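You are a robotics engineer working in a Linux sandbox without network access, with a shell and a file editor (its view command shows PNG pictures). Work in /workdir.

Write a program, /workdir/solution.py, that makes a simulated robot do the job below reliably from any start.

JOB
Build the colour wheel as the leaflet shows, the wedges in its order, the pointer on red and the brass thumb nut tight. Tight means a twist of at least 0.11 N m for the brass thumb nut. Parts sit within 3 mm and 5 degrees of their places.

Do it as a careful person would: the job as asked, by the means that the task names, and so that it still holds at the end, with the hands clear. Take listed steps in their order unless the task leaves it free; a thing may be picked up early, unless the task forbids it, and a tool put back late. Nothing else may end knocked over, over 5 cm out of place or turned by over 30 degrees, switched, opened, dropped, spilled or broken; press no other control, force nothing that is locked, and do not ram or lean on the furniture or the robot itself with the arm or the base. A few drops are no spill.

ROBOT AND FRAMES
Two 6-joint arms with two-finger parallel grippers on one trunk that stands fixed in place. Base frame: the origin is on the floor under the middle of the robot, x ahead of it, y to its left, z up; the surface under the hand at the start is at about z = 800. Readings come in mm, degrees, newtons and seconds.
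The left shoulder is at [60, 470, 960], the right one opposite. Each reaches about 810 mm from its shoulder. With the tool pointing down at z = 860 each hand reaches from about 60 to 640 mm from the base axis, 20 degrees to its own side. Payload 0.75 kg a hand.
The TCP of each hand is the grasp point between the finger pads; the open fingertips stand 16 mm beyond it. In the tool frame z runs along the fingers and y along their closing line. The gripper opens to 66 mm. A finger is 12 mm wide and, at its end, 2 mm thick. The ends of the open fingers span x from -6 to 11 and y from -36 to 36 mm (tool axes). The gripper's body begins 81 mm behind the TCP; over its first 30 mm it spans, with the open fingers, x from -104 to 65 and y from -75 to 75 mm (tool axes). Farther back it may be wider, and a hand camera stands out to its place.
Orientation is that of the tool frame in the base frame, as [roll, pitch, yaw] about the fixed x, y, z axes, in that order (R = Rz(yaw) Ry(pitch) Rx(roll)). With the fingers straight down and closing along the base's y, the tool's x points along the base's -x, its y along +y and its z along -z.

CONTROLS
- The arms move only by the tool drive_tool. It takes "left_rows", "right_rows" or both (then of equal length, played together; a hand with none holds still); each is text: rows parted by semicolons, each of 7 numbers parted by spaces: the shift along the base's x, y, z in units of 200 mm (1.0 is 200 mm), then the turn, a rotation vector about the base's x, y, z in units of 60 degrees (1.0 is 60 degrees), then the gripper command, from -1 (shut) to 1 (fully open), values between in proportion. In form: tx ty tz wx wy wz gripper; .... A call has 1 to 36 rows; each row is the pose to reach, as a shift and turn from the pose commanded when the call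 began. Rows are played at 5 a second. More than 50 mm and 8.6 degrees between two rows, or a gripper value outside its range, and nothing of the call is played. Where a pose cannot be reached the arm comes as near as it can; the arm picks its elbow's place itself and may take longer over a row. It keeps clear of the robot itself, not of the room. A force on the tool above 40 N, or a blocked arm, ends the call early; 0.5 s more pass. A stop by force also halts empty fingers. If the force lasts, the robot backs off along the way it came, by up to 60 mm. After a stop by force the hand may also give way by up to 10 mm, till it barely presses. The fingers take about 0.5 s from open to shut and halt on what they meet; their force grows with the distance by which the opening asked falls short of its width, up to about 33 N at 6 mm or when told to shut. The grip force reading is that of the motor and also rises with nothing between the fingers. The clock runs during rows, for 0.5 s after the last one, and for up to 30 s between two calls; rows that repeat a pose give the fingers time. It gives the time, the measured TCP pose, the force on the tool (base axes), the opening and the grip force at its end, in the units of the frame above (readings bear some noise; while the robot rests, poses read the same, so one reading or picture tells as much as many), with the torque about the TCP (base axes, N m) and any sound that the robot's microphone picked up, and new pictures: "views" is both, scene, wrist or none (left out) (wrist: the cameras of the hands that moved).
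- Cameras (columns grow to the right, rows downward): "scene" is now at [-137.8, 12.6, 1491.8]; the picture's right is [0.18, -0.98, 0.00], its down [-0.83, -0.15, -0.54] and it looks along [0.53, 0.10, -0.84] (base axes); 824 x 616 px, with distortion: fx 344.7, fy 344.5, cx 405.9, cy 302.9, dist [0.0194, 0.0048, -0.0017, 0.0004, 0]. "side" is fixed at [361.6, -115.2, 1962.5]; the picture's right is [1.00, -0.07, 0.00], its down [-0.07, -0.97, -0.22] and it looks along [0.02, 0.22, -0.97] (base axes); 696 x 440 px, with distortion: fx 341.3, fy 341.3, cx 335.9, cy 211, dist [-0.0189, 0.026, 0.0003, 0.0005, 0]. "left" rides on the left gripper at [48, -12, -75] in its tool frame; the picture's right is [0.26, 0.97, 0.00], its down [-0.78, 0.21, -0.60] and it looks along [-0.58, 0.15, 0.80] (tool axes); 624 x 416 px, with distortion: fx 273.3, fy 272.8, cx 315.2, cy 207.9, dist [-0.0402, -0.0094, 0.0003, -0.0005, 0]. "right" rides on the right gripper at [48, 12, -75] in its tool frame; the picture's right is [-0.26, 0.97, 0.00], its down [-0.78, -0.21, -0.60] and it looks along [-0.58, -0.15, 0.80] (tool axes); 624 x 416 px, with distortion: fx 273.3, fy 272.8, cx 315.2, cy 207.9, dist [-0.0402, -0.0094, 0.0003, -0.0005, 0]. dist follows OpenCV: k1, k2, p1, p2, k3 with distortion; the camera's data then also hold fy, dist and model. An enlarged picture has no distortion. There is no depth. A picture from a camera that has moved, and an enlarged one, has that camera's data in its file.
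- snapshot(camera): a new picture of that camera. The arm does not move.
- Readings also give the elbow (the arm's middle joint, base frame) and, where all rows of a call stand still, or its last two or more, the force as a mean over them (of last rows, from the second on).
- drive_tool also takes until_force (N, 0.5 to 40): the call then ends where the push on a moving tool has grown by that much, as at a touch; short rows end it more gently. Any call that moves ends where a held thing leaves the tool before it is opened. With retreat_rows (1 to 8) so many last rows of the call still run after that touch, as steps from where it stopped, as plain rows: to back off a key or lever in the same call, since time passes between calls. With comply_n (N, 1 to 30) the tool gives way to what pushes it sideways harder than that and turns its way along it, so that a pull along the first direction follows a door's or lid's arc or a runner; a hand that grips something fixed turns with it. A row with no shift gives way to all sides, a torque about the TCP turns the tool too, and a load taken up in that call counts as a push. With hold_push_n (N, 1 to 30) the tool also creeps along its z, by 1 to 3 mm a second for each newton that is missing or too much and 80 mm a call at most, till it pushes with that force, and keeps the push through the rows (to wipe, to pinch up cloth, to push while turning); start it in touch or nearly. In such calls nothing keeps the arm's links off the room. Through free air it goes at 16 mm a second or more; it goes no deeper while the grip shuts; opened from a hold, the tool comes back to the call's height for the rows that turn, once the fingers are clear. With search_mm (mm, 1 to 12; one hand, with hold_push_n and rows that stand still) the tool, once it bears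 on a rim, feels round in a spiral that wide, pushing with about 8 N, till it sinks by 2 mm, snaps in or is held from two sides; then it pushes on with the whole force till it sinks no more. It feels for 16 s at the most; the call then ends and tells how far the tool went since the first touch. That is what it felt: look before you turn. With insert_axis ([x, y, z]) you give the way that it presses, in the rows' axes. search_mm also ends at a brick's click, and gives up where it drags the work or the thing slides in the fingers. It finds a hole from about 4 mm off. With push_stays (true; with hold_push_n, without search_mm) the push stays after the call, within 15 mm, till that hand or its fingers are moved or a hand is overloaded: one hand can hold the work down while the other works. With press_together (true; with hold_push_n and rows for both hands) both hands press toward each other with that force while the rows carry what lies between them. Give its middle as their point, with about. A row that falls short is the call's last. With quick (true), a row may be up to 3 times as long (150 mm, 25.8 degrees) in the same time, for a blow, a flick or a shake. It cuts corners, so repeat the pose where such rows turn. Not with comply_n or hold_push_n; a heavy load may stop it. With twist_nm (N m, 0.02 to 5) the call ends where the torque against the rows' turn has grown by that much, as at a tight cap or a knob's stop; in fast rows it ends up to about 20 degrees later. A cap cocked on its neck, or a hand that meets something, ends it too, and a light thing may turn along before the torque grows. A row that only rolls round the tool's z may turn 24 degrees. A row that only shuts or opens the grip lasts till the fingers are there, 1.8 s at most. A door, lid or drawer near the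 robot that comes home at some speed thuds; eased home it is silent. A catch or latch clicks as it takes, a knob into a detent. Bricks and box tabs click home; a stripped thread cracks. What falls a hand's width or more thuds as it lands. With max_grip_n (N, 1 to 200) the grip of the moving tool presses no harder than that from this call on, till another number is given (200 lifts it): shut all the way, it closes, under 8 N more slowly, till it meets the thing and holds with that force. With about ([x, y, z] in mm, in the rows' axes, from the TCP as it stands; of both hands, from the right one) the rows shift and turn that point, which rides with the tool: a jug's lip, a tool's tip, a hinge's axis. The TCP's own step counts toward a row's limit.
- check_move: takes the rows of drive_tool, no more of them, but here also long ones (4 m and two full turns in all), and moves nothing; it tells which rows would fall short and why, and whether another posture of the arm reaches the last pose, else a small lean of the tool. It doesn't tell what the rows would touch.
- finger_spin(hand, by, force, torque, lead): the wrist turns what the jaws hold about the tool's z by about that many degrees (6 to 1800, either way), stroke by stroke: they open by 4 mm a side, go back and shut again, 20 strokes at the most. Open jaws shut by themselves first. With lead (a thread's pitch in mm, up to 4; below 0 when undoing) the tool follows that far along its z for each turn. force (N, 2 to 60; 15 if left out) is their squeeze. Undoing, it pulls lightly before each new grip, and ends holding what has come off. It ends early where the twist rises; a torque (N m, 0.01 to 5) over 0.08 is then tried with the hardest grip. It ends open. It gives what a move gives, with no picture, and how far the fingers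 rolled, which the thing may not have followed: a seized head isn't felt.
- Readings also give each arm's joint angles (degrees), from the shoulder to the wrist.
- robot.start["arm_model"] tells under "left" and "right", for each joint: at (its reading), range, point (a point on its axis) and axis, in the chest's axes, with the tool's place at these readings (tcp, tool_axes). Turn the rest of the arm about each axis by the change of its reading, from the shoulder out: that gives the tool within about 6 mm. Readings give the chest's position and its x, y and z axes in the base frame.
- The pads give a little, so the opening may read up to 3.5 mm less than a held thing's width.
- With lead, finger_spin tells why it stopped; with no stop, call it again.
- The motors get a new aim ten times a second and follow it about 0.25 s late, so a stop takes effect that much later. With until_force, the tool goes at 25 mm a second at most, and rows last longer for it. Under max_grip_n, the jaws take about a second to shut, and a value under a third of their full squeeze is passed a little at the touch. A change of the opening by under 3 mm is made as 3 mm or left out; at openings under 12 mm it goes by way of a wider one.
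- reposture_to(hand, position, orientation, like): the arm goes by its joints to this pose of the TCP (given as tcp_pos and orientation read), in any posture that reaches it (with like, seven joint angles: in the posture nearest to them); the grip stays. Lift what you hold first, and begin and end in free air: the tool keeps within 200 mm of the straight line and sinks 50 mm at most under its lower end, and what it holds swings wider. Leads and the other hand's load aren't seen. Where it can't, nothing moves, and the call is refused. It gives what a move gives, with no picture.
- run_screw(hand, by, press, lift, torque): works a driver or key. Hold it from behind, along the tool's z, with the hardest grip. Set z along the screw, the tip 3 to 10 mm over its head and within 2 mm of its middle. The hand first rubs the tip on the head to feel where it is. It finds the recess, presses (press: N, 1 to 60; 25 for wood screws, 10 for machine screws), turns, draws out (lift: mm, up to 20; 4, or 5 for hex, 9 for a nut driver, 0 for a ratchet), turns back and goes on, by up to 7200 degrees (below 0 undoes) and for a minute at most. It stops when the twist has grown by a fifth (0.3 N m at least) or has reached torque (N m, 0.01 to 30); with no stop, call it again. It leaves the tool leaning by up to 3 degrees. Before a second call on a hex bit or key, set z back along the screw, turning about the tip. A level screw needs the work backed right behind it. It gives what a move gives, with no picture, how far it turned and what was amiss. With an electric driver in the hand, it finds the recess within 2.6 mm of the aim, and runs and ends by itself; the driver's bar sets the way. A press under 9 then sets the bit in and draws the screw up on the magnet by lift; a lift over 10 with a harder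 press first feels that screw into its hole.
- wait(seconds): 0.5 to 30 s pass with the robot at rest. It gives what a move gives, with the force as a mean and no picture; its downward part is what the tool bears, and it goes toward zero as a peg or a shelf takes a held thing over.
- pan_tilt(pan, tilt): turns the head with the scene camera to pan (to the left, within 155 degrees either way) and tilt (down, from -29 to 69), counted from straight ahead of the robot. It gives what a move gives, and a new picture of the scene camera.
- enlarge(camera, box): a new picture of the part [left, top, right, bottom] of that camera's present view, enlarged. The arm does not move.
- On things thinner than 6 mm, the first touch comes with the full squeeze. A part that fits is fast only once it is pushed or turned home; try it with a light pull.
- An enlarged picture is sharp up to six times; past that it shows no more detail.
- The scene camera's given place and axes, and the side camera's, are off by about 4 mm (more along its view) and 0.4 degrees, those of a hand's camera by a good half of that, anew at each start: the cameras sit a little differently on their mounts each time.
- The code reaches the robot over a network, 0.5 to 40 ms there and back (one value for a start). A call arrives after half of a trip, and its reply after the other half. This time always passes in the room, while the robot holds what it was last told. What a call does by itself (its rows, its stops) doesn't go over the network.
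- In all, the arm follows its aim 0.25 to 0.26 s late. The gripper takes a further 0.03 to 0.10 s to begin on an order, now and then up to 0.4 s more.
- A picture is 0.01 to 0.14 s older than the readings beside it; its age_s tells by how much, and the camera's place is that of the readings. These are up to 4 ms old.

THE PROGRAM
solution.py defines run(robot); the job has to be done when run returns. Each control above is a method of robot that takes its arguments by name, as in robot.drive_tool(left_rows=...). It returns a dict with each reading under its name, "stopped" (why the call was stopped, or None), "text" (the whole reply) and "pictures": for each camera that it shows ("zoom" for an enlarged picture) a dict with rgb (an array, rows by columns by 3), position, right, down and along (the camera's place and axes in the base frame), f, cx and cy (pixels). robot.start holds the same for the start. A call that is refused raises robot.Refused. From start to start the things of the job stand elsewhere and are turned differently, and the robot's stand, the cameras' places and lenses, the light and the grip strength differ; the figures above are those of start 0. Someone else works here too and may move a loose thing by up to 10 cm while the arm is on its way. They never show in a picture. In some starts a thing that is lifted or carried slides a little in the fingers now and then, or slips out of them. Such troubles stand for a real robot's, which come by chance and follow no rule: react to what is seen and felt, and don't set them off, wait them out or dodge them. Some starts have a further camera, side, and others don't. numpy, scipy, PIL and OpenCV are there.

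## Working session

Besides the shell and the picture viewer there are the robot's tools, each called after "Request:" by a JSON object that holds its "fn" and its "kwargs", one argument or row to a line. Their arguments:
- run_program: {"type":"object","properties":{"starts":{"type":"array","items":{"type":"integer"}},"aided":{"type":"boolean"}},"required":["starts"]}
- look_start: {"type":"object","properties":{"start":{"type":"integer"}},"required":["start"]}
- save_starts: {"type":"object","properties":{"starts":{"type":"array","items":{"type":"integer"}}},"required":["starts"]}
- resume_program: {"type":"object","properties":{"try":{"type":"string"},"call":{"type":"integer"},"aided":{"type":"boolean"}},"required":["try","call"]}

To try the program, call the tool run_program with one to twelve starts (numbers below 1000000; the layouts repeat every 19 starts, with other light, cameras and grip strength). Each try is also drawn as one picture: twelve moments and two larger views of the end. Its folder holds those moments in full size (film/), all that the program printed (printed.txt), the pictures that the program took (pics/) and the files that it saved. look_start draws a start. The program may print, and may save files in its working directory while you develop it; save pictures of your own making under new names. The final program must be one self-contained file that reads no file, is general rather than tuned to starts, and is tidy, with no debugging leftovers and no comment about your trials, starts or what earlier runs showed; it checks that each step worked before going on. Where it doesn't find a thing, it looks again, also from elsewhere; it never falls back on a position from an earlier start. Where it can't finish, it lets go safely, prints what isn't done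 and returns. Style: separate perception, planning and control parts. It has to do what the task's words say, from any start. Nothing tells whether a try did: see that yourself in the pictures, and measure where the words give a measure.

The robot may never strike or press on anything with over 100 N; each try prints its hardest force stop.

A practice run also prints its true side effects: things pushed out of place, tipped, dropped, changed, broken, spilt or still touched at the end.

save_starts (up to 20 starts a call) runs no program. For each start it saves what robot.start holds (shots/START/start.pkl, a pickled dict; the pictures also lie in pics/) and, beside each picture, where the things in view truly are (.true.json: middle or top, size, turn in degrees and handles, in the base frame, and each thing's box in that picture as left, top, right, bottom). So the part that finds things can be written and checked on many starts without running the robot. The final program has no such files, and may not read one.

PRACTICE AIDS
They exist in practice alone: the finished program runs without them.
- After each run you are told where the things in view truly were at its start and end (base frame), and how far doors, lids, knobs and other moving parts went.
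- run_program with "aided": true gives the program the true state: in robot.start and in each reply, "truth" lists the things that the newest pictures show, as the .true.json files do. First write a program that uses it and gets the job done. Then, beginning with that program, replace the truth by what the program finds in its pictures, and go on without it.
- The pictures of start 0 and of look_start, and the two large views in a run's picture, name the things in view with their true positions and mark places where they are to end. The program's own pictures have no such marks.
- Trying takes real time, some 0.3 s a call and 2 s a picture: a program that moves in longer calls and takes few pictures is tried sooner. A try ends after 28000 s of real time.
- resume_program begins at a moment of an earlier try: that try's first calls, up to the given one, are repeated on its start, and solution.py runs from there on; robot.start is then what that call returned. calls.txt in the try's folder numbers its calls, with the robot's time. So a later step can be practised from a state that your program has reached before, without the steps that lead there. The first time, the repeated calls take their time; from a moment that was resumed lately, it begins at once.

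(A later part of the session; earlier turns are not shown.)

```bash
cd /workdir/dev; wc -l *.py; cat build.sh; cat q_arm.py
```

```text
   116 a_geom.py
   254 b_shapes.py
   269 c_track.py
   110 d_find.py
    61 dbg.py
    34 e1.py
    18 e2.py
    27 e3.py
    17 e4.py
    31 e_hand.py
    54 e_hand2.py
   107 k_kin.py
    69 k_kin_old.py
    18 lib.py
    21 meas.py
     9 mont.py
   266 p_plan.py
   155 q_arm.py
   209 r_job.py
    12 t1.py
    25 t10.py
    22 t11.py
    23 t12.py
    28 t13.py
    54 t2.py
    17 t3.py
    15 t4.py
    37 t5.py
    22 t6.py
    22 t7.py
    15 t8.py
    10 t9.py
    47 x0.py
    63 x1.py
    20 x2.py
     6 x3.py
    35 x4.py
  2318 total
#!/bin/bash
cd /workdir/dev; cat a_geom.py b_shapes.py c_track.py d_find.py e_hand.py e_hand2.py k_kin.py p_plan.py q_arm.py r_job.py dbg.py "$@" > ../solution.py; python3 -m py_compile ../solution.py
# =============================================================================
# Control: one arm
# =============================================================================

class Trouble(Exception):
    """A step did not go as planned."""


class Arm:
    """Moves one soft arm accurately, and looks through its camera."""

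    LEAST_STEP = np.array([0.03, 0.03, 0.06, 0.10, 0.10, 0.15])
    SCATTER = np.array([0.07, 0.10, 0.15, 0.12, 0.12, 0.12])

    def __init__(self, robot, name):
        self.robot, self.name = robot, name
        self.kin = Kinematics(robot.start["arm_model"][name],
                              np.array(robot.start["chest position"]))
        self.note(robot.start)
        self.lens = View(robot.start["pictures"][name])
        self.mount = self.given_mount = inverse(self.read) @ self.lens.pose
        self.grip = 1.0
        self.lag_trim = np.zeros((2, 6))
        self.lose_aim()

    def note(self, reply):
        turned = Rotation.from_euler("xyz", reply[self.name + "_orientation"], degrees=True)
        self.read = make_pose(turned.as_matrix(), reply[self.name + "_tcp_pos"])
        self.gap = reply[self.name + "_finger_gap"]
        self.reply = reply

    @property
    def tool(self):
        return self.kin.truly(self.read)

    def look(self, around=None):
        """A picture of the hand's camera; enlarged to just hold these points, if given."""
        if around is None:
            picture = self.robot.snapshot(camera=self.name)["pictures"][self.name]
        else:
            box = self.lens.box(apply(self.lens.pose @ inverse(self.tool @ self.mount), around))
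            picture = self.robot.enlarge(camera=self.name, box=box)["pictures"]["zoom"]
        view = View(picture)
        self.read = view.pose @ inverse(self.given_mount)
        self.place(view)
        return view

    def place(self, view):
        """Put a picture just taken where the camera is believed to be."""
        view.pose = self.tool @ self.mount
        view.covers = [(FINGER, pose) for pose in finger_poses(self.tool, self.gap)]

    def lag(self, angles):
        """How far each joint's aim has to be ahead of it, going backward and going forward."""
        _, shoulder, elbow = np.radians(angles[:3])
        reach = self.kin.upper * np.sin(shoulder) + self.kin.fore * np.sin(shoulder + elbow)
        return self.lag_trim + [[-0.13, -0.15 - 0.005 * reach, -0.8, -0.18, -0.22, -0.17],
                                [0.13, 0.4 - 0.0014 * reach, 0.1, 0.18, 0.18, 0.17]]

    def lose_aim(self):
        angles = self.kin.solve(self.read)
        self.aim, self.aim_known = self.kin.forward(angles + self.lag(angles).mean(axis=0)), False

    def regain_aim(self):
        """Give the motors an absolute aim, since rows only ever count from the last one."""
        self.lose_aim()
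        euler = Rotation.from_matrix(self.aim[:3, :3]).as_euler("xyz", degrees=True)
        self.note(self.robot.reposture_to(hand=self.name, position=self.aim[:3, 3].tolist(),
                                          orientation=euler.tolist()))
        self.aim_known = True

    def play(self, aims, turn_limit=8.4, **options):
        """Send aims as rows, in as many calls as they need."""
        rows, last = [], self.aim
        for aim in aims:
            move, rotvec = difference(aim, last)
            count = int(max(np.linalg.norm(move) / 48, np.linalg.norm(rotvec) / turn_limit)) + 1
            rows += [blend(last, aim, (i + 1) / count) for i in range(count)]
            last = aim
        for first in range(0, len(rows), 36):
            batch = rows[first:first + 36]
            text = ";".join(" ".join(f"{v:.6f}" for v in (*move / 200, *rotvec / 60, self.grip))
                            for move, rotvec in (difference(row, self.aim) for row in batch))
            self.note(self.robot.drive_tool(**{self.name + "_rows": text}, **options))
            self.aim = batch[-1]
            short = [key for key in self.reply if "out of reach" in key]
            if self.reply["stopped"] or short:
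                self.lose_aim()
                raise Trouble(f"the {self.name} arm stopped early: {self.reply['stopped'] or short[0]}")

    def steer(self, targets, free=True):
        """Take the joints through these angles, each aimed ahead by its friction and its load."""
        start, aim = self.kin.solve(self.read), self.kin.solve(self.aim)
        at, way, aims, joints = start, np.full(6, -1), [], np.arange(6)
        for angles in targets:
            moves = np.abs(angles - at) > self.LEAST_STEP
            way = np.where(moves, angles > at, way)
            lag = self.lag(angles)[way, joints]
            if not aims:
                aims.append(np.where(moves, aim + 0.85 * (at + lag - aim), aim))
            at, aim = np.where(moves, angles, at), np.where(moves, angles + lag, aim)
            aims.append(aim)
        self.play([self.kin.forward(angles) for angles in aims + [aim]])
        if free and self.aim_known:
            miss = np.clip(at - self.kin.solve(self.read), -0.5, 0.5)
            self.lag_trim[way, joints] += 0.4 * miss * (way >= 0)
            self.lag_trim = np.clip(self.lag_trim, -6 * self.SCATTER, 6 * self.SCATTER)

    def follow(self, path, speed, free=True):
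        """Go along a path of poses at up to so many millimetres a row, easing in and out."""
        path = [self.tool, *path]
        spans = [max(np.linalg.norm(move), 4.5 * np.linalg.norm(rotvec), 1e-6)
                 for move, rotvec in map(difference, path[1:], path)]
        marks, done, poses = np.r_[0, np.cumsum(spans)], 0.0, []
        while done < marks[-1]:
            left = marks[-1] - done
            done = min(done + min(speed, 3.0 + done, 1.2 + 0.55 * left), marks[-1])
            i = min(np.searchsorted(marks, done, side="right"), len(spans)) - 1
            poses.append(blend(path[i], path[i + 1], (done - marks[i]) / spans[i]))
        self.steer(self.kin.solve(self.kin.as_read(np.array(poses))), free)

    def line(self, goal, speed=8.0, free=True):
        self.follow([goal], speed, free)

    def settle(self, goal, tolerance=0.7, tries=5):
        """Work the tool onto the goal with the fewest joints, since each moves only in jerks."""
        weights = np.array([1.0, 1.0, 0.45, 0.7, 0.7, 1.1])
        for _ in range(tries):
            error = weights * np.concatenate(difference(goal, self.tool))
            if np.linalg.norm(error) < 1.3 * tolerance and np.linalg.norm(error[:2]) < tolerance:
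                return
            angles = self.kin.solve(self.read)
            slopes = weights[:, None] * np.column_stack([np.concatenate(difference(
                self.kin.truly(self.kin.forward(angles + 0.1 * unit_step)), self.tool)) / 0.1
                for unit_step in np.eye(6)])
            noise = np.square(slopes * self.SCATTER).sum(axis=0)
            choices = []
            for used in np.array(list(itertools.product((0, 1), repeat=6))[1:]):
                step = np.linalg.solve((slopes * used).T @ (slopes * used) + 0.02 * np.eye(6),
                                       (slopes * used).T @ error)
                step *= np.abs(step) > self.LEAST_STEP
                if step.any():
                    choices.append((np.sum((error - slopes @ step) ** 2) + noise @ (step != 0), step))
            if not choices:
                return
            self.steer([angles + min(choices, key=lambda choice: choice[0])[1]])

    def set_gap(self, gap):
        self.grip = float(np.clip(2 * gap / FULL_GAP - 1, -1, 1))
        self.play([self.aim] * 2)

    def roll(self, angle, step, **options):
        """Turn the wrist alone, so many degrees a row."""
        count = int(abs(angle) / step) + 1
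        self.play([self.aim @ turn_z(angle * (i + 1) / count) for i in range(count)], 23.5, **options)
```

```bash
cd /workdir/dev; cat r_job.py; cat x4.py; cat dbg.py
```

```text
# =============================================================================
# Control: the job
# =============================================================================

def flattened(pose, z):
    return shift(*pose[:2, 3], z) @ turn_z(yaw_of(levelled(pose)))


class Job:
    def __init__(self, robot):
        self.robot = robot
        self.scene = Scene()
        self.arms = [Arm(robot, "left"), Arm(robot, "right")]
        self.busy = None
        self.load = None
        self.held = None

    # --- moving about -------------------------------------------------------

    def travel(self, arm, goal):
        if self.busy not in (None, arm):
            self.park(self.busy)
        self.busy = arm
        points = [apply(finger, FINGER.corners) for finger in finger_poses(np.eye(4), arm.gap)]
        points.append(BODY.corners)
        if self.load:
            points.append(apply(self.held, self.load.solid.corners))
        obstacles = self.scene.obstacles(but=self.load) if self.scene.tray is not None else []
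        arm.follow(route(arm.kin, arm.tool, arm.kin.within_reach(goal, 9.0), np.vstack(points), obstacles), 30.0)

    def park(self, arm):
        self.travel(arm, shift(260, 520 * np.sign(arm.kin.shoulder[1]), 1090) @ DOWN)
        self.busy = None

    # --- looking ------------------------------------------------------------

    def head_zoom(self, head, points):
        return View(self.robot.enlarge(camera="scene", box=head.box(points))["pictures"]["zoom"])

    def survey(self):
        head = View(self.robot.pan_tilt(pan=0, tilt=50)["pictures"]["scene"])
        tray = detect_tray(head)
        view = self.head_zoom(head, apply(tray, 1.3 * TRAY.corners))
        fit = refine(view, self.scene.wheel(), tray, 9, tray, [9, 9, 2, 1, 1, 5])
        self.scene.tray = flattened(fit.pose, BOARD_Z + PLATE)
        self.scene.board = flattened(fit.pose, BOARD_Z - BOARD_SIZE[2] / 2)
        x, y = self.scene.tray[:2, 3]
        views = [self.head_zoom(head, [(x + dx, y + side * dy, BOARD_Z) for dx in (-140, 180) for dy in (60, 480)])
                 for side in (1, -1)]
        for part in self.scene.parts:
            merit, fit = max((detect(view, part) for view in views), key=lambda result: result[0])
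            part.pose = fit.pose if merit > 0.55 else None
            LOG("survey", part, merit, fit)

    def calibrate(self, arm):
        side = np.sign(arm.kin.shoulder[1])
        self.travel(arm, shift(self.scene.tray[0, 3] - 40, 540 * side, 900) @ DOWN)
        arm.mount, score = find_mount([arm.look()], arm.given_mount, arm.gap)
        toward = bearing(self.scene.tray[:3, 3] - arm.kin.shoulder)
        self.travel(arm, shift(self.scene.tray[:3, 3] - 60 * heading(toward) + 120 * UP) @ turn_z(toward) @ DOWN)
        self.see_tray(arm, arm.look(), 25.0)

    def see_tray(self, arm, view, window=8.0, covers=()):
        covers = list(covers) + ([(self.load.solid, arm.tool @ self.held)] if self.load else [])
        fit = track_tray(view, self.scene, covers, window)
        LOG("tray", self, arm, view, fit, covers)
        if fit.support < 0.55 or fit.count < 25:
            raise Trouble("the base is not where it was")
        arm.kin.calibrate(arm.read, self.scene.tray @ inverse(fit.pose) @ arm.tool)
        arm.place(view)

    def see_part(self, arm, part, window):
        around = part.pose[:3, 3] + (window + 18) * np.vstack([np.eye(3), -np.eye(3)])
        view = arm.look(around if part.solid is NUT else None)
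        merit, fit = track_part(view, part, part.pose, window)
        LOG("part", arm, view, part, merit, fit)
        if merit < 0.5:
            raise Trouble(f"the {part.name} is not where it was")
        moved = same_way_round(part, fit.pose, part.pose) @ inverse(part.pose)
        part.pose = moved @ part.pose
        return moved

    def see_load(self, arm, view, search=False):
        merit, fit = track_held(view, self.load, arm.tool, self.held, search)
        LOG("held", self, arm, view, merit, fit)
        if merit < 0.35:
            raise Trouble(f"the {self.load.name} is not in the fingers")
        self.held = fit.pose

    # --- picking ------------------------------------------------------------

    def pick(self, part):
        step = Planner(self.scene, self.arms, part).from_rest(self.arms)
        LOG("plan", part, step)
        if step.arm is None:
            raise Trouble(f"no way to take the {part.name}")
        arm, take = step.arm, step.take
        self.travel(arm, take @ shift(0, 0, -55))
        take = self.see_part(arm, part, 22.0) @ take
        step = Planner(self.scene, self.arms, part).picking(arm, step.grasp, part.pose)
        take = step.take
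        arm.line(arm.kin.within_reach(take @ shift(0, 0, -24), 9.0))
        moved = self.see_part(arm, part, 6.0)
        take = shift(apply(moved, take[:3, 3]) - take[:3, 3]) @ take
        if step.gap < FULL_GAP - 3:
            arm.set_gap(step.gap)
        arm.line(take, 5.0)
        arm.settle(take, 1.2, 2)
        LOG("at", arm, take)
        arm.set_gap(0)
        LOG("shut", arm, step.grasp.width)
        if abs(arm.gap - step.grasp.width + 1.5) > 5:
            arm.set_gap(FULL_GAP)
            raise Trouble(f"the fingers missed the {part.name}")
        self.load, self.held = part, inverse(step.grasp.tool)
        arm.line(arm.kin.within_reach(shift(25 * UP) @ arm.tool, 9.0))
        self.see_load(arm, arm.look(), search=True)
        return arm

    # --- placing ------------------------------------------------------------

    def let_go(self, arm, play):
        arm.set_gap(arm.gap + play)
        self.load.pose, self.load = arm.tool @ self.held, None

    def back_off(self, arm, height):
        arm.line(arm.kin.within_reach(shift(height * UP) @ arm.tool, 9.0))
        arm.set_gap(FULL_GAP)

    def set_down(self, arm, spot):
        part, tool = self.load, spot @ inverse(self.held)
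        self.travel(arm, shift(22 * UP) @ tool)
        arm.line(shift(-1.0 * UP) @ tool, 5.0, free=False)
        self.let_go(arm, 14)
        part.pose = levelled(spot)
        part.pose[2, 3] += BOARD_Z - part.solid.lowest(part.pose)
        self.back_off(arm, 35)

    def tool_for(self, entry):
        return self.scene.tray @ self.load.seat @ entry @ inverse(self.held)

    def line_up(self, arm, entry, tolerance):
        view = arm.look()
        self.see_tray(arm, view)
        self.see_load(arm, view)
        arm.line(self.tool_for(entry), 4.0)
        arm.settle(self.tool_for(entry), tolerance)
        LOG("at", arm, self.tool_for(entry))

    def insert_wedge(self, arm, entry):
        part, tilt = self.load, tilt_of(entry)
        self.travel(arm, self.tool_for(wedge_entry(tilt, ENTRY_PLAY, 32)))
        self.line_up(arm, wedge_entry(tilt, ENTRY_PLAY, 10), 1.2)
        self.line_up(arm, wedge_entry(tilt, ENTRY_PLAY, 8.5), 1.0)
        arm.line(self.tool_for(wedge_entry(tilt, ENTRY_PLAY, 1.0)), 3.0, free=False)
        LOG("snap", self, arm, "low")
        arm.line(self.tool_for(wedge_entry(tilt, -1.0, 1.0)), 2.0, free=False)
        LOG("snap", self, arm, "in")
        for final in np.arange(0.0, tilt + 1):
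            if arm.kin.spare_reach(self.tool_for(wedge_entry(final))) > 10:
                break
        arm.line(self.tool_for(wedge_entry(final, -0.8, 0.0)), 3.0, free=False)
        LOG("snap", self, arm, "level")
        self.let_go(arm, 9)
        self.back_off(arm, 35)
        self.check_seat(arm, part)

    def stack(self, arm, entry):
        part = self.load
        top = POST_TOP - part.solid.lowest(part.seat)
        self.travel(arm, self.tool_for(shift(0, 0, top + 16) @ entry))
        self.line_up(arm, shift(0, 0, top + 4) @ entry, 1.2)
        self.line_up(arm, shift(0, 0, top + 3) @ entry, 0.8)
        arm.line(self.tool_for(shift(0, 0, 0.5) @ entry), 3.0, free=False)
        LOG("snap", self, arm, "down")
        self.let_go(arm, 9)
        self.back_off(arm, top + 20)
        self.check_seat(arm, part)

    def check_seat(self, arm, part):
        view = arm.look()
        seat = self.scene.tray @ part.seat
        self.see_tray(arm, view, covers=[(part.solid, seat)])
        merit, fit = track_part(view, part, seat, 7.0, self.scene.obstacles(but=part))
        LOG("seat", self, arm, view, part, merit, fit)
        part.on_tray = part.seat

    def fit(self, part):
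        for _ in range(4):
            arm = self.pick(part)
            grasp = Grasp(inverse(self.held), arm.gap)
            step = Planner(self.scene, self.arms, part).from_hand(arm, grasp)
            LOG("plan", part, step)
            if step.spot is not None:
                self.set_down(arm, step.spot)
            elif part.solid is WEDGE:
                return self.insert_wedge(arm, step.entry)
            elif part.solid is NUT:
                return self.screw_on(arm, step.entry)
            else:
                return self.stack(arm, step.entry)

    def start(self):
        for arm in self.arms:
            arm.regain_aim()
            self.park(arm)
        self.survey()
        for arm in self.arms:
            self.calibrate(arm)
def tr(r):
    return ' '.join('%s %s y%.0f t%d'%(t['name'][:5],t['centre'],t['yaw'],t['tilt']) for t in r['truth'] if 'nut' in t['name'] or 'pointer' in t['name'] or 'base' in t['name'])
def st(arm): r=arm.reply; h=arm.name; return 'q6 %.1f lag %.1f Tz %.2f F %s gap %.1f gf %.0f z %.1f t %.0f'%(arm.kin.solve(arm.read)[5],(arm.kin.solve(arm.aim)-arm.kin.solve(arm.read))[5],r[h+'_torque'][2],r[h+'_ft_force'],arm.gap,r[h+'_grip_force'],arm.tool[2,3],r['clock'])
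def screw_on(self,arm,entry):
    checkpoint(self,'screw')
    part=self.load; top=POST_TOP-part.solid.lowest(part.seat); R=self.robot; h=arm.name
    T=lambda: tr(R.snapshot(camera=h))
    q6=arm.kin.solve(arm.kin.as_read(self.tool_for(entry)))[5]; entry=entry@turn_z(q6+155)
    self.travel(arm,self.tool_for(shift(0,0,top+16)@entry))
    self.line_up(arm,shift(0,0,top+4)@entry,1.0)
    self.line_up(arm,shift(0,0,top+2.5)@entry,0.6)
    arm.line(self.tool_for(shift(0,0,top-8)@entry),2.0,free=False)
    LOG('snap',self,arm,'down'); r=R.snapshot(camera=h); say([t for t in r['truth'] if 'nut' in t['name']]); say(st(arm))
    for i in range(3): arm.roll(100,20); say(st(arm),T())
    self.load=None
    for k in range(14):
        arm.set_gap(42); arm.roll(-140-arm.kin.solve(arm.aim)[5],23)
        v=arm.look(); self.see_tray(arm,v,covers=[(NUT,self.scene.tray@shift(0,0,8)@part.seat)])
        g=self.scene.tray@shift(0,0,max(8-k*1.0,0))@part.seat; m,f=best_fit(v,part,[g],3,[2,2,4,1,1,1]); say('nut',m,(inverse(self.scene.tray@part.seat)@f.pose)[:3,3])
        goal=make_pose((turn_z(yaw_of(arm.tool@DOWN))@DOWN)[:3,:3],[*self.scene.tray[:2,3],f.pose[2,3]+9]); arm.settle(goal,0.5); LOG('at',arm,goal)
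        arm.grip=-1; arm.play([arm.aim]*2,max_grip_n=8); say('shut',st(arm))
        try: arm.roll(300,20,twist_nm=0.08); say(st(arm),T())
        except Trouble as e: say(st(arm),T()); break
    checkpoint(self,'seated')
    arm.grip=-1; arm.play([arm.aim]*2,max_grip_n=200)
    for k in range(16):
        arm.roll(2 if k<8 else 5,8); say(st(arm),T())
    arm.set_gap(50); arm.line(shift(30*UP)@arm.tool); _save('end',arm.look(),[])
Job.screw_on=screw_on
def run(robot):
    job=Job(Spy(robot)); job.start()
    try:
        for part in job.scene.parts[8:]: job.fit(part)
    except Exception: say(traceback.format_exc()); print('failed')
    job.park(job.busy)
import pickle,time,traceback
np.set_printoptions(precision=1,suppress=True,linewidth=220)
_N=[0]; _TXT=open('log.txt','w'); _CLOCK=[0]
def say(*a):
    print(*a,file=_TXT,flush=True)
def tname(part): return {'hub':'grey hub','pointer':'white pointer','nut':'brass thumb nut'}.get(part.name,part.name+' wedge')
def _save(tag,view,models,extra=None):
    _N[0]+=1; n='d%03d_%s'%(_N[0],tag); im=np.ascontiguousarray(view.raw['rgb'][:,:,::-1]).copy()
    for v,m,T,col in models:
        for _,e,px,nr in m.visible(v,T):
            for u in px: cv2.circle(im,tuple(u.round().astype(int)),1,col,-1)
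    cv2.imwrite(n+'.jpg',im)
    p=dict(view.raw); p['rgb']=cv2.imencode('.png',p['rgb'])[1]
    pickle.dump(dict(pic=p,pose=view.pose,covers=[c[1] for c in view.covers],**(extra or {})),open(n+'.pkl','wb')); return _N[0]
_vi=View.__init__
def _init(s,p): _vi(s,p); s.raw=p
View.__init__=_init
def D(a,b): d,w=difference(a,b); return '%s %s'%(d,w)
def LOG(kind,*a):
    if kind=='survey': part,m,f=a; say('survey',part.name,'%.2f'%m,f and f.pose[:3,3],f and '%.0f'%tilt_of(f.pose))
    if kind=='plan':
        part,s=a; say('== plan',part.name,s.arm and s.arm.name,'%.1f'%s.cost,'take lean %.0f gap %.0f'%(lean_of(s.take),s.gap) if s.take is not None else '','spot %s tilt %.0f'%(s.spot[:3,3],tilt_of(s.spot)) if s.spot is not None else 'seat')
    if kind=='tray':
        j,arm,v,f,cov=a; n=_save('tray',v,[(v,j.scene.wheel(cov),f.pose,(0,255,0))],dict(tray=j.scene.tray,fit=f.pose,tool=arm.tool,on={p.name:p.on_tray for p in j.scene.parts},load=j.load and j.load.name,held=j.held)); say(n,'tray',arm.name[0],'%.2f %d'%(f.support,f.count),D(f.pose,j.scene.tray),'t',arm.reply['clock'])
    if kind=='part':
        arm,v,p,m,f=a; n=_save(p.name,v,[(v,model_of(p),f.pose,(0,255,0))],dict(name=p.name,prior=p.pose,fit=f.pose)); say(n,'part',p.name,'%.2f/%.2f'%(m,f.support),f.pose[:3,3],'tilt %.1f'%tilt_of(f.pose),D(f.pose,p.pose))
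    if kind=='held':
        j,arm,v,m,f=a; n=_save('held_'+j.load.name,v,[(v,model_of(j.load),arm.tool@f.pose,(255,255,0))],dict(name=j.load.name,tool=arm.tool,prior=j.held,fit=f.pose)); say(n,'held','%.2f/%.2f %d'%(m,f.support,f.count),f.pose[:3,3],D(f.pose,j.held),'gap',arm.gap)
    if kind=='at': arm,T=a; say('   at',D(arm.tool,T),'F',arm.reply[arm.name+'_ft_force'])
    if kind=='shut': arm,w=a; say('   shut',arm.gap,w,arm.reply[arm.name+'_grip_force'])
    if kind=='snap':
        j,arm,tag=a; v=arm.look(); cov=[(j.load.solid,arm.tool@j.held)]; f=track_tray(v,j.scene,cov); m,h=track_held(v,j.load,arm.tool,j.held,False)
        rel=inverse(f.pose@j.load.seat)@arm.tool@h.pose
        n=_save(tag,v,[(v,j.scene.wheel(cov),f.pose,(0,255,0)),(v,model_of(j.load),arm.tool@h.pose,(255,255,0))],dict(name=j.load.name,tray=f.pose,tool=arm.tool,held=h.pose,on={p.name:p.on_tray for p in j.scene.parts})); say(n,tag,'rel',D(rel,np.eye(4)),'traymove',(f.pose-j.scene.tray)[:3,3],'%.2f %.2f'%(f.support,m),'F',arm.reply[arm.name+'_ft_force'])
    if kind=='seat':
        j,arm,v,p,m,f=a; n=_save('seat_'+p.name,v,[(v,model_of(p,j.scene.obstacles(but=p)),f.pose,(0,255,0))],dict(name=p.name,tray=j.scene.tray,fit=f.pose,on={p.name:p.on_tray for p in j.scene.parts})); say(n,'SEAT',p.name,'%.2f/%.2f'%(m,f.support),D(inverse(j.scene.tray@p.seat)@f.pose,np.eye(4)))
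    if kind=='say': say(*a)
class Spy:
    def __init__(s,robot,n=0): s._r=robot; s.n=n; s.start=robot.start; s.Refused=robot.Refused
    def __getattr__(s,name):
        f=getattr(s._r,name)
        def g(**k):
            r=f(**k); s.n+=1
            for key in r:
                if 'sound' in key or 'heard' in key: say('   SOUND',s.n,name,r[key])
            if r.get('stopped'): say('   STOP',s.n,name,r['stopped'])
            return r
        return g
def checkpoint(job,tag=''):
    st=dict(parts=[(p.pose,p.on_tray) for p in job.scene.parts],tray=job.scene.tray,board=job.scene.board,busy=job.busy and job.busy.name,load=job.load and job.load.name,held=job.held,
      extra={k:v for k,v in job.__dict__.items() if k not in('robot','scene','arms','busy','load','held')},
      arms=[{**{k:v for k,v in a.__dict__.items() if k not in('robot','kin','lens','reply')},'kin':a.kin.__dict__,'lens':a.lens.raw,'reply':{k:v for k,v in a.reply.items() if k!='pictures'}} for a in job.arms])
    pickle.dump(st,open('ck_%d.pkl'%job.robot.n,'wb')); say('CHECKPOINT',job.robot.n,tag)
def restore(robot,run,n):
    import glob
    st=pickle.load(open(glob.glob('/workdir/runs/%s*/ck_%d.pkl'%(run,n))[0],'rb')); job=Job.__new__(Job); job.robot=Spy(robot,n); job.scene=Scene(); job.arms=[]
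    for p,(a,b) in zip(job.scene.parts,st['parts']): p.pose,p.on_tray=a,b
    job.scene.tray,job.scene.board=st['tray'],st['board']; job.__dict__.update(st['extra'])
    for d in st['arms']:
        a=Arm.__new__(Arm); k=Kinematics.__new__(Kinematics); k.__dict__.update(d['kin']); a.__dict__.update(d); a.kin=k; a.lens=View(d['lens']); a.robot=job.robot; job.arms.append(a)
    job.busy={a.name:a for a in job.arms}.get(st['busy']); job.load={p.name:p for p in job.scene.parts}.get(st['load']); job.held=st['held']; return job
```

```bash
cd /workdir/dev; cat a_geom.py b_shapes.py
```

```text
"""Build the colour wheel: eight wedges, the hub, the pointer and the thumb nut.

Lengths are in mm and angles in degrees. A pose is a 4 x 4 matrix, in the robot's
base frame unless its name says otherwise.
"""
import copy
import itertools

import cv2
import numpy as np
from scipy.spatial import ConvexHull
from scipy.spatial.transform import Rotation


# =============================================================================
# Geometry
# =============================================================================

UP = np.array([0.0, 0.0, 1.0])


def unit(v):
    v = np.asarray(v, float)
    return v / np.maximum(np.linalg.norm(v, axis=-1, keepdims=True), 1e-12)


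def wrap(angle):
    return (angle + 180.0) % 360.0 - 180.0


def heading(angle):
    return np.array([np.cos(np.radians(angle)), np.sin(np.radians(angle)), 0.0])


def bearing(v):
    return np.degrees(np.arctan2(v[1], v[0]))


def make_pose(rotation=None, position=None):
    pose = np.eye(4)
    if rotation is not None:
        pose[:3, :3] = rotation
    if position is not None:
        pose[:3, 3] = position
    return pose


def shift(x, y=None, z=None):
    return make_pose(position=x if y is None else (x, y, z))


def turn(rotvec):
    return make_pose(cv2.Rodrigues(np.radians(np.asarray(rotvec, float)))[0])


def turn_z(angle):
    return turn(UP * angle)


def turn_about(point, rotvec):
    return shift(point) @ turn(rotvec) @ shift(-np.asarray(point))


def inverse(pose):
    rotation = pose[:3, :3].T
    return make_pose(rotation, -rotation @ pose[:3, 3])


def apply(pose, points):
    return np.asarray(points, float) @ pose[:3, :3].T + pose[:3, 3]


def rotvec_of(pose):
    return Rotation.from_matrix(pose[:3, :3]).as_rotvec(degrees=True)


def difference(goal, pose):
    """Shift and turn, about the base's axes, that take pose to goal."""
    return goal[:3, 3] - pose[:3, 3], rotvec_of(goal @ inverse(pose))


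def angle_between(a, b):
    return np.degrees(np.arccos(np.clip(unit(a) @ unit(b), -1.0, 1.0)))


def swing(a, b):
    """Rotation vector of the least turn that takes direction a to direction b."""
    return unit(np.cross(a, b)) * angle_between(a, b)


def tilt_of(pose):
    return angle_between(pose[:3, 2], UP)


def yaw_of(pose):
    return bearing(pose[:3, 0])


def levelled(pose):
    return turn_about(pose[:3, 3], swing(pose[:3, 2], UP)) @ pose


def blend(a, b, share):
    move, rotvec = difference(b, a)
    return make_pose(turn(share * rotvec)[:3, :3] @ a[:3, :3], a[:3, 3] + share * move)


def circle(radius, count=48, start=0.0):
    angles = np.radians(start + np.arange(count) * 360.0 / count)
    return radius * np.column_stack([np.cos(angles), np.sin(angles)])


def octagon(apothem):
    return circle(apothem / np.cos(np.pi / 8), 8, -22.5)


# =============================================================================
# Solids
# =============================================================================

SHARP, SMOOTH, HOLE, RIM, OUTLINE, CREASE = range(6)


class Hull:
    """A convex solid, kept as its corners and its face planes."""

    def __init__(self, corners):
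        self.corners = np.asarray(corners, float)
        planes = ConvexHull(self.corners).equations
        self.planes = planes[np.unique(planes.round(4), axis=0, return_index=True)[1]]

    def distance(self, points):
        """About how far outside the solid the points lie (below zero inside)."""
        return (points @ self.planes[:, :3].T + self.planes[:, 3]).max(axis=-1)

    def hides(self, eye, points, grow):
        """Which points the solid, grown by so much, covers from the eye."""
        start = self.planes[:, :3] @ eye + self.planes[:, 3] - grow
        slope = (points - eye) @ self.planes[:, :3].T
        cross = -start / np.where(np.abs(slope) < 1e-9, 1e-9, slope)
        enter = np.where(slope <= -1e-9, cross, 0.0).max(axis=1)
        leave = np.where(slope > -1e-9, cross, 1.0).min(axis=1)
        return np.maximum(enter, 0) < np.minimum(leave, 1)


def raised(outline, z):
    return np.column_stack([outline, np.full(len(outline), z)])


def prism_hull(outline, low, high):
    return Hull(np.vstack([raised(outline, low), raised(outline, high)]))


def edge_rows(a, b, first, second, kind, spacing):
    """Samples along an edge: point, tangent, the two faces' normals and the kind."""
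    length = np.linalg.norm(b - a)
    margin = 1.5 if length > 8 else 0.0
    count = max(1, round((length - 2 * margin) / spacing))
    steps = margin + (np.arange(count) + 0.5) * (length - 2 * margin) / count
    return [np.r_[a + step * unit(b - a), unit(b - a), first, second, kind] for step in steps]


def prism_rows(outline, low, high, spacing, hole=0.0):
    """Edge samples of an anticlockwise outline drawn out along z."""
    starts = raised(outline, 0.0)
    ends = np.roll(starts, -1, axis=0)
    normals = np.cross(unit(ends - starts), UP)
    rows = []
    for z, lid in ((low, -UP), (high, UP)):
        for a, b, normal in zip(starts, ends, normals):
            rows += edge_rows(a + z * UP, b + z * UP, lid, normal, SHARP, spacing)
        if hole:
            rows += [np.r_[hole * d + z * UP, np.cross(UP, d), lid, -d, HOLE]
                     for d in raised(circle(1.0, 16), 0.0)]
    for corner, before, after in zip(starts, np.roll(normals, 1, axis=0), normals):
        if np.cross(before, after)[2] > 0:
            rows += edge_rows(corner + low * UP, corner + high * UP, before, after,
                              SHARP if before @ after < 0.8 else SMOOTH, spacing)
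    return rows


class Edges:
    """The edge samples that an eye can see, in the solid's frame."""

    def __init__(self, points, tangents, outward, kinds):
        self.points, self.tangents, self.outward, self.kinds = points, tangents, outward, kinds

    def only(self, keep):
        return Edges(self.points[keep], self.tangents[keep], self.outward[keep], self.kinds[keep])

    def moved(self, pose):
        return Edges(apply(pose, self.points), self.tangents @ pose[:3, :3].T,
                     self.outward @ pose[:3, :3].T, self.kinds)


class Solid:
    """A rigid thing: samples of its edges, and the convex pieces that it is made of."""

    def __init__(self, rows, hulls, bevel=0.0):
        rows = np.array(rows)
        self.points, self.tangents, self.first, self.second = np.split(rows[:, :12], 4, axis=1)
        self.kinds = rows[:, 12].astype(int)
        self.hulls, self.bevel = hulls, bevel
        self.corners = np.vstack([hull.corners for hull in hulls])
        self.probes = np.vstack([self.points, self.corners])
        self.radius = np.linalg.norm(self.corners, axis=1).max()

    def edges(self, eye):
        sight = unit(eye - self.points)
        first, second = (np.sum(sight * normal, axis=1) for normal in (self.first, self.second))
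        outline = (self.kinds <= SMOOTH) & ((first > 0) != (second > 0))
        crease = (self.kinds == SHARP) & (np.minimum(first, second) > 0.12)
        hole = (self.kinds == HOLE) & (first > 0.3)
        rim = (self.kinds == RIM) & ((second < 0) | (second > 0.3))
        outward = self.first + self.second
        graze = unit(np.cross(self.tangents, sight))
        graze *= np.sign(np.sum(graze * outward, axis=1))[:, None]
        corner = outward / (1 + np.sum(self.first * self.second, axis=1))[:, None]
        rounding = np.where(outline[:, None], graze, unit(outward)) - corner
        points = self.points + self.bevel * rounding * (outline | crease)[:, None]
        kinds = np.where(outline, OUTLINE, np.where(crease, CREASE, self.kinds))
        edges = Edges(points, self.tangents, np.where(outline[:, None], graze, self.second), kinds)
        edges = edges.only(outline | crease | hole | rim)
        if len(self.hulls) > 1 or rim.any():
            edges = edges.only(~self.hides(eye, edges.points, -self.bevel - 0.3))
        return edges

    def hides(self, eye, points, grow):
        return np.any([hull.hides(eye, points, grow) for hull in self.hulls], axis=0)

    def distance(self, points):
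        return np.min([hull.distance(points) for hull in self.hulls], axis=0)

    def lowest(self, pose):
        return apply(pose, self.corners)[:, 2].min()

    def highest(self, pose):
        return apply(pose, self.corners)[:, 2].max()


# =============================================================================
# The kit, and what the leaflet shows
# =============================================================================

TABLE_Z = 800.0
WORK_AREA = np.array([[130.0, -720.0], [780.0, 720.0]])
BOARD_SIZE = np.array([224.0, 800.0, 9.0])
BOARD_Z = TABLE_Z + BOARD_SIZE[2]
PLATE = 15.0
WALL = 6.0
POST_SHOULDER, POST_TOP = 38.0, 53.0
TRAY_APOTHEM = 96.0
POCKET_IN, POCKET_OUT = 42.9, 91.35
WEDGE_LENGTH, WEDGE_NARROW, WEDGE_HEIGHT = 47.0, 15.5, 22.0
HUB_RADIUS, HUB_HEIGHT = 25.0, 28.0
POINTER_HEIGHT = 10.0
NUT_RADIUS, NUT_HEAD, NUT_COLLAR = 14.0, 10.0, 6.0
WEDGE_ORDER = ("red", "orange", "yellow", "green", "teal", "blue", "purple", "pink")


def tray_solid():
    """The wheel's base: origin on the post's axis at the pockets' floor, x toward red."""
    spoke = 1.35 / np.cos(np.pi / 8)
    pocket = [(x, side * (x * np.tan(np.pi / 8) - spoke)) for x, side in
              ((POCKET_IN, -1), (POCKET_OUT, -1), (POCKET_OUT, 1), (POCKET_IN, 1))]
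    loops = [apply(turn_z(45 * i), raised(pocket, WALL)) for i in range(8)]
    loops += [raised(octagon(39.3), WALL), raised(octagon(TRAY_APOTHEM)[::-1], WALL)]
    rows = [row for loop in loops for a, b in zip(loop, np.roll(loop, -1, axis=0))
            for row in edge_rows(a, b, UP, np.cross(UP, unit(b - a)), RIM, 4.0)]
    return Solid(rows, [prism_hull(octagon(TRAY_APOTHEM), -PLATE, WALL),
                        prism_hull(octagon(6.0), 0.0, POST_SHOULDER),
                        prism_hull(octagon(4.0), POST_SHOULDER, POST_TOP)])


def wedge_solid():
    """Origin in the middle, x toward the wide end."""
    x, half = WEDGE_LENGTH / 2, WEDGE_HEIGHT / 2
    wide = WEDGE_NARROW + WEDGE_LENGTH * np.tan(np.pi / 8)
    outline = [(-x, -WEDGE_NARROW), (x, -wide), (x, wide), (-x, WEDGE_NARROW)]
    return Solid(prism_rows(outline, -half, half, 3.0), [prism_hull(outline, -half, half)], 0.8)


def hub_solid():
    half = HUB_HEIGHT / 2
    return Solid(prism_rows(circle(HUB_RADIUS), -half, half, 3.0),
                 [prism_hull(circle(HUB_RADIUS, 24), -half, half)], 0.6)


def pointer_solid():
    """Origin in the middle of the hole, x toward the tip."""
    half = POINTER_HEIGHT / 2
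    arc = np.array([15.0 * heading(angle)[:2] for angle in np.linspace(36.87, 143.13, 10)])
    tail, tip = [(-34, 9), (-34, -9)], [(66, -1.5), (66, 1.5)]
    pieces = [circle(15.0, 16), tail + [(0, -9), (0, 9)], tip + [(12, 9), (12, -9)]]
    return Solid(prism_rows([*tip, *arc, *tail, *-arc], -half, half, 3.0, hole=6.5),
                 [prism_hull(piece, -half, half) for piece in pieces])


def nut_solid():
    """Origin in the middle of the knurled head, the collar below it."""
    half = NUT_HEAD / 2
    head = prism_rows(circle(NUT_RADIUS, 36), -half, half, 2.0, hole=4.3)
    collar = prism_rows(circle(8.0, 24), -half - NUT_COLLAR, -half, 2.0, hole=4.3)
    rows = ([row for row in head if row[12] != HOLE or row[2] > 0]
            + [row for row in collar if row[2] < -half])
    return Solid(rows, [prism_hull(circle(NUT_RADIUS, 24), -half, half),
                        prism_hull(circle(8.0, 16), -half - NUT_COLLAR, -half)], 1.0)


def board_solid():
    x, y, z = BOARD_SIZE / 2
    outline = [(-x, -y), (x, -y), (x, y), (-x, y)]
    return Solid(prism_rows(outline, -z, z, 8.0), [prism_hull(outline, -z, z)])


TRAY, WEDGE, HUB, POINTER, NUT, BOARD = (
    tray_solid(), wedge_solid(), hub_solid(), pointer_solid(), nut_solid(), board_solid())


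class Part:
    """A piece of the kit: its shape, its place on the tray, and where it was last seen."""

    def __init__(self, name, solid, seat):
        self.name, self.solid, self.seat = name, solid, seat
        self.round = solid in (HUB, NUT)
        self.pose = None
        self.on_tray = None


def kit():
    """The parts in the leaflet's order: red at the far side, then clockwise, then the stack."""
    ring = shift((POCKET_IN + POCKET_OUT) / 2, 0, WEDGE_HEIGHT / 2)
    nut_z = HUB_HEIGHT + POINTER_HEIGHT + NUT_COLLAR + NUT_HEAD / 2
    return [Part(name, WEDGE, turn_z(-45 * i) @ ring) for i, name in enumerate(WEDGE_ORDER)] + [
        Part("hub", HUB, shift(0, 0, HUB_HEIGHT / 2)),
        Part("pointer", POINTER, shift(0, 0, HUB_HEIGHT + POINTER_HEIGHT / 2)),
        Part("nut", NUT, shift(0, 0, nut_z))]


# =============================================================================
# The gripper
# =============================================================================

FULL_GAP = 66.0
TIP_Z = 16.1
PAD_X = 3.6
FINGER_TIP = np.array([(-1.3, 0, TIP_Z), (8.6, 0, TIP_Z), (8.6, 1.5, TIP_Z), (-1.3, 1.5, TIP_Z)])
FINGER_WAIST = np.array([(-9.2, 0, -20), (19.0, 0, -20), (15.8, 16.8, -20), (-6.0, 16.8, -20)])
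FINGER_ROOT = np.array([(-17, 0, -56), (29.5, 0, -56), (29.5, 34, -56), (-17, 34, -56)])
KNUCKLE = np.array([(x, y, z) for x in (-17, 31) for y in (0, 36) for z in (-42, -81)], float)


def finger_solid():
    """The finger on the +y side, in the tool's frame, with the gripper shut."""
    rows = (edge_rows(FINGER_TIP[0], FINGER_WAIST[0], UP, UP, SHARP, 2.0)
            + edge_rows(FINGER_TIP[0], FINGER_TIP[1], UP, UP, SHARP, 1.0)
            + edge_rows(FINGER_TIP[2], FINGER_WAIST[2], UP, UP, SHARP, 2.0))
    return Solid(rows, [Hull(np.vstack([FINGER_TIP, FINGER_WAIST])),
                        Hull(np.vstack([FINGER_WAIST, FINGER_ROOT])), Hull(KNUCKLE)])


FINGER = finger_solid()
BODY = Hull(list(itertools.product((-104, 65), (-75, 75), (-81, -140))))


def finger_poses(tool, gap):
    """Frames of the two fingers; the second is the mirror image of the first."""
    return [tool @ np.diag([1.0, side, 1.0, 1.0]) @ shift(0, gap / 2, 0) for side in (1, -1)]
```

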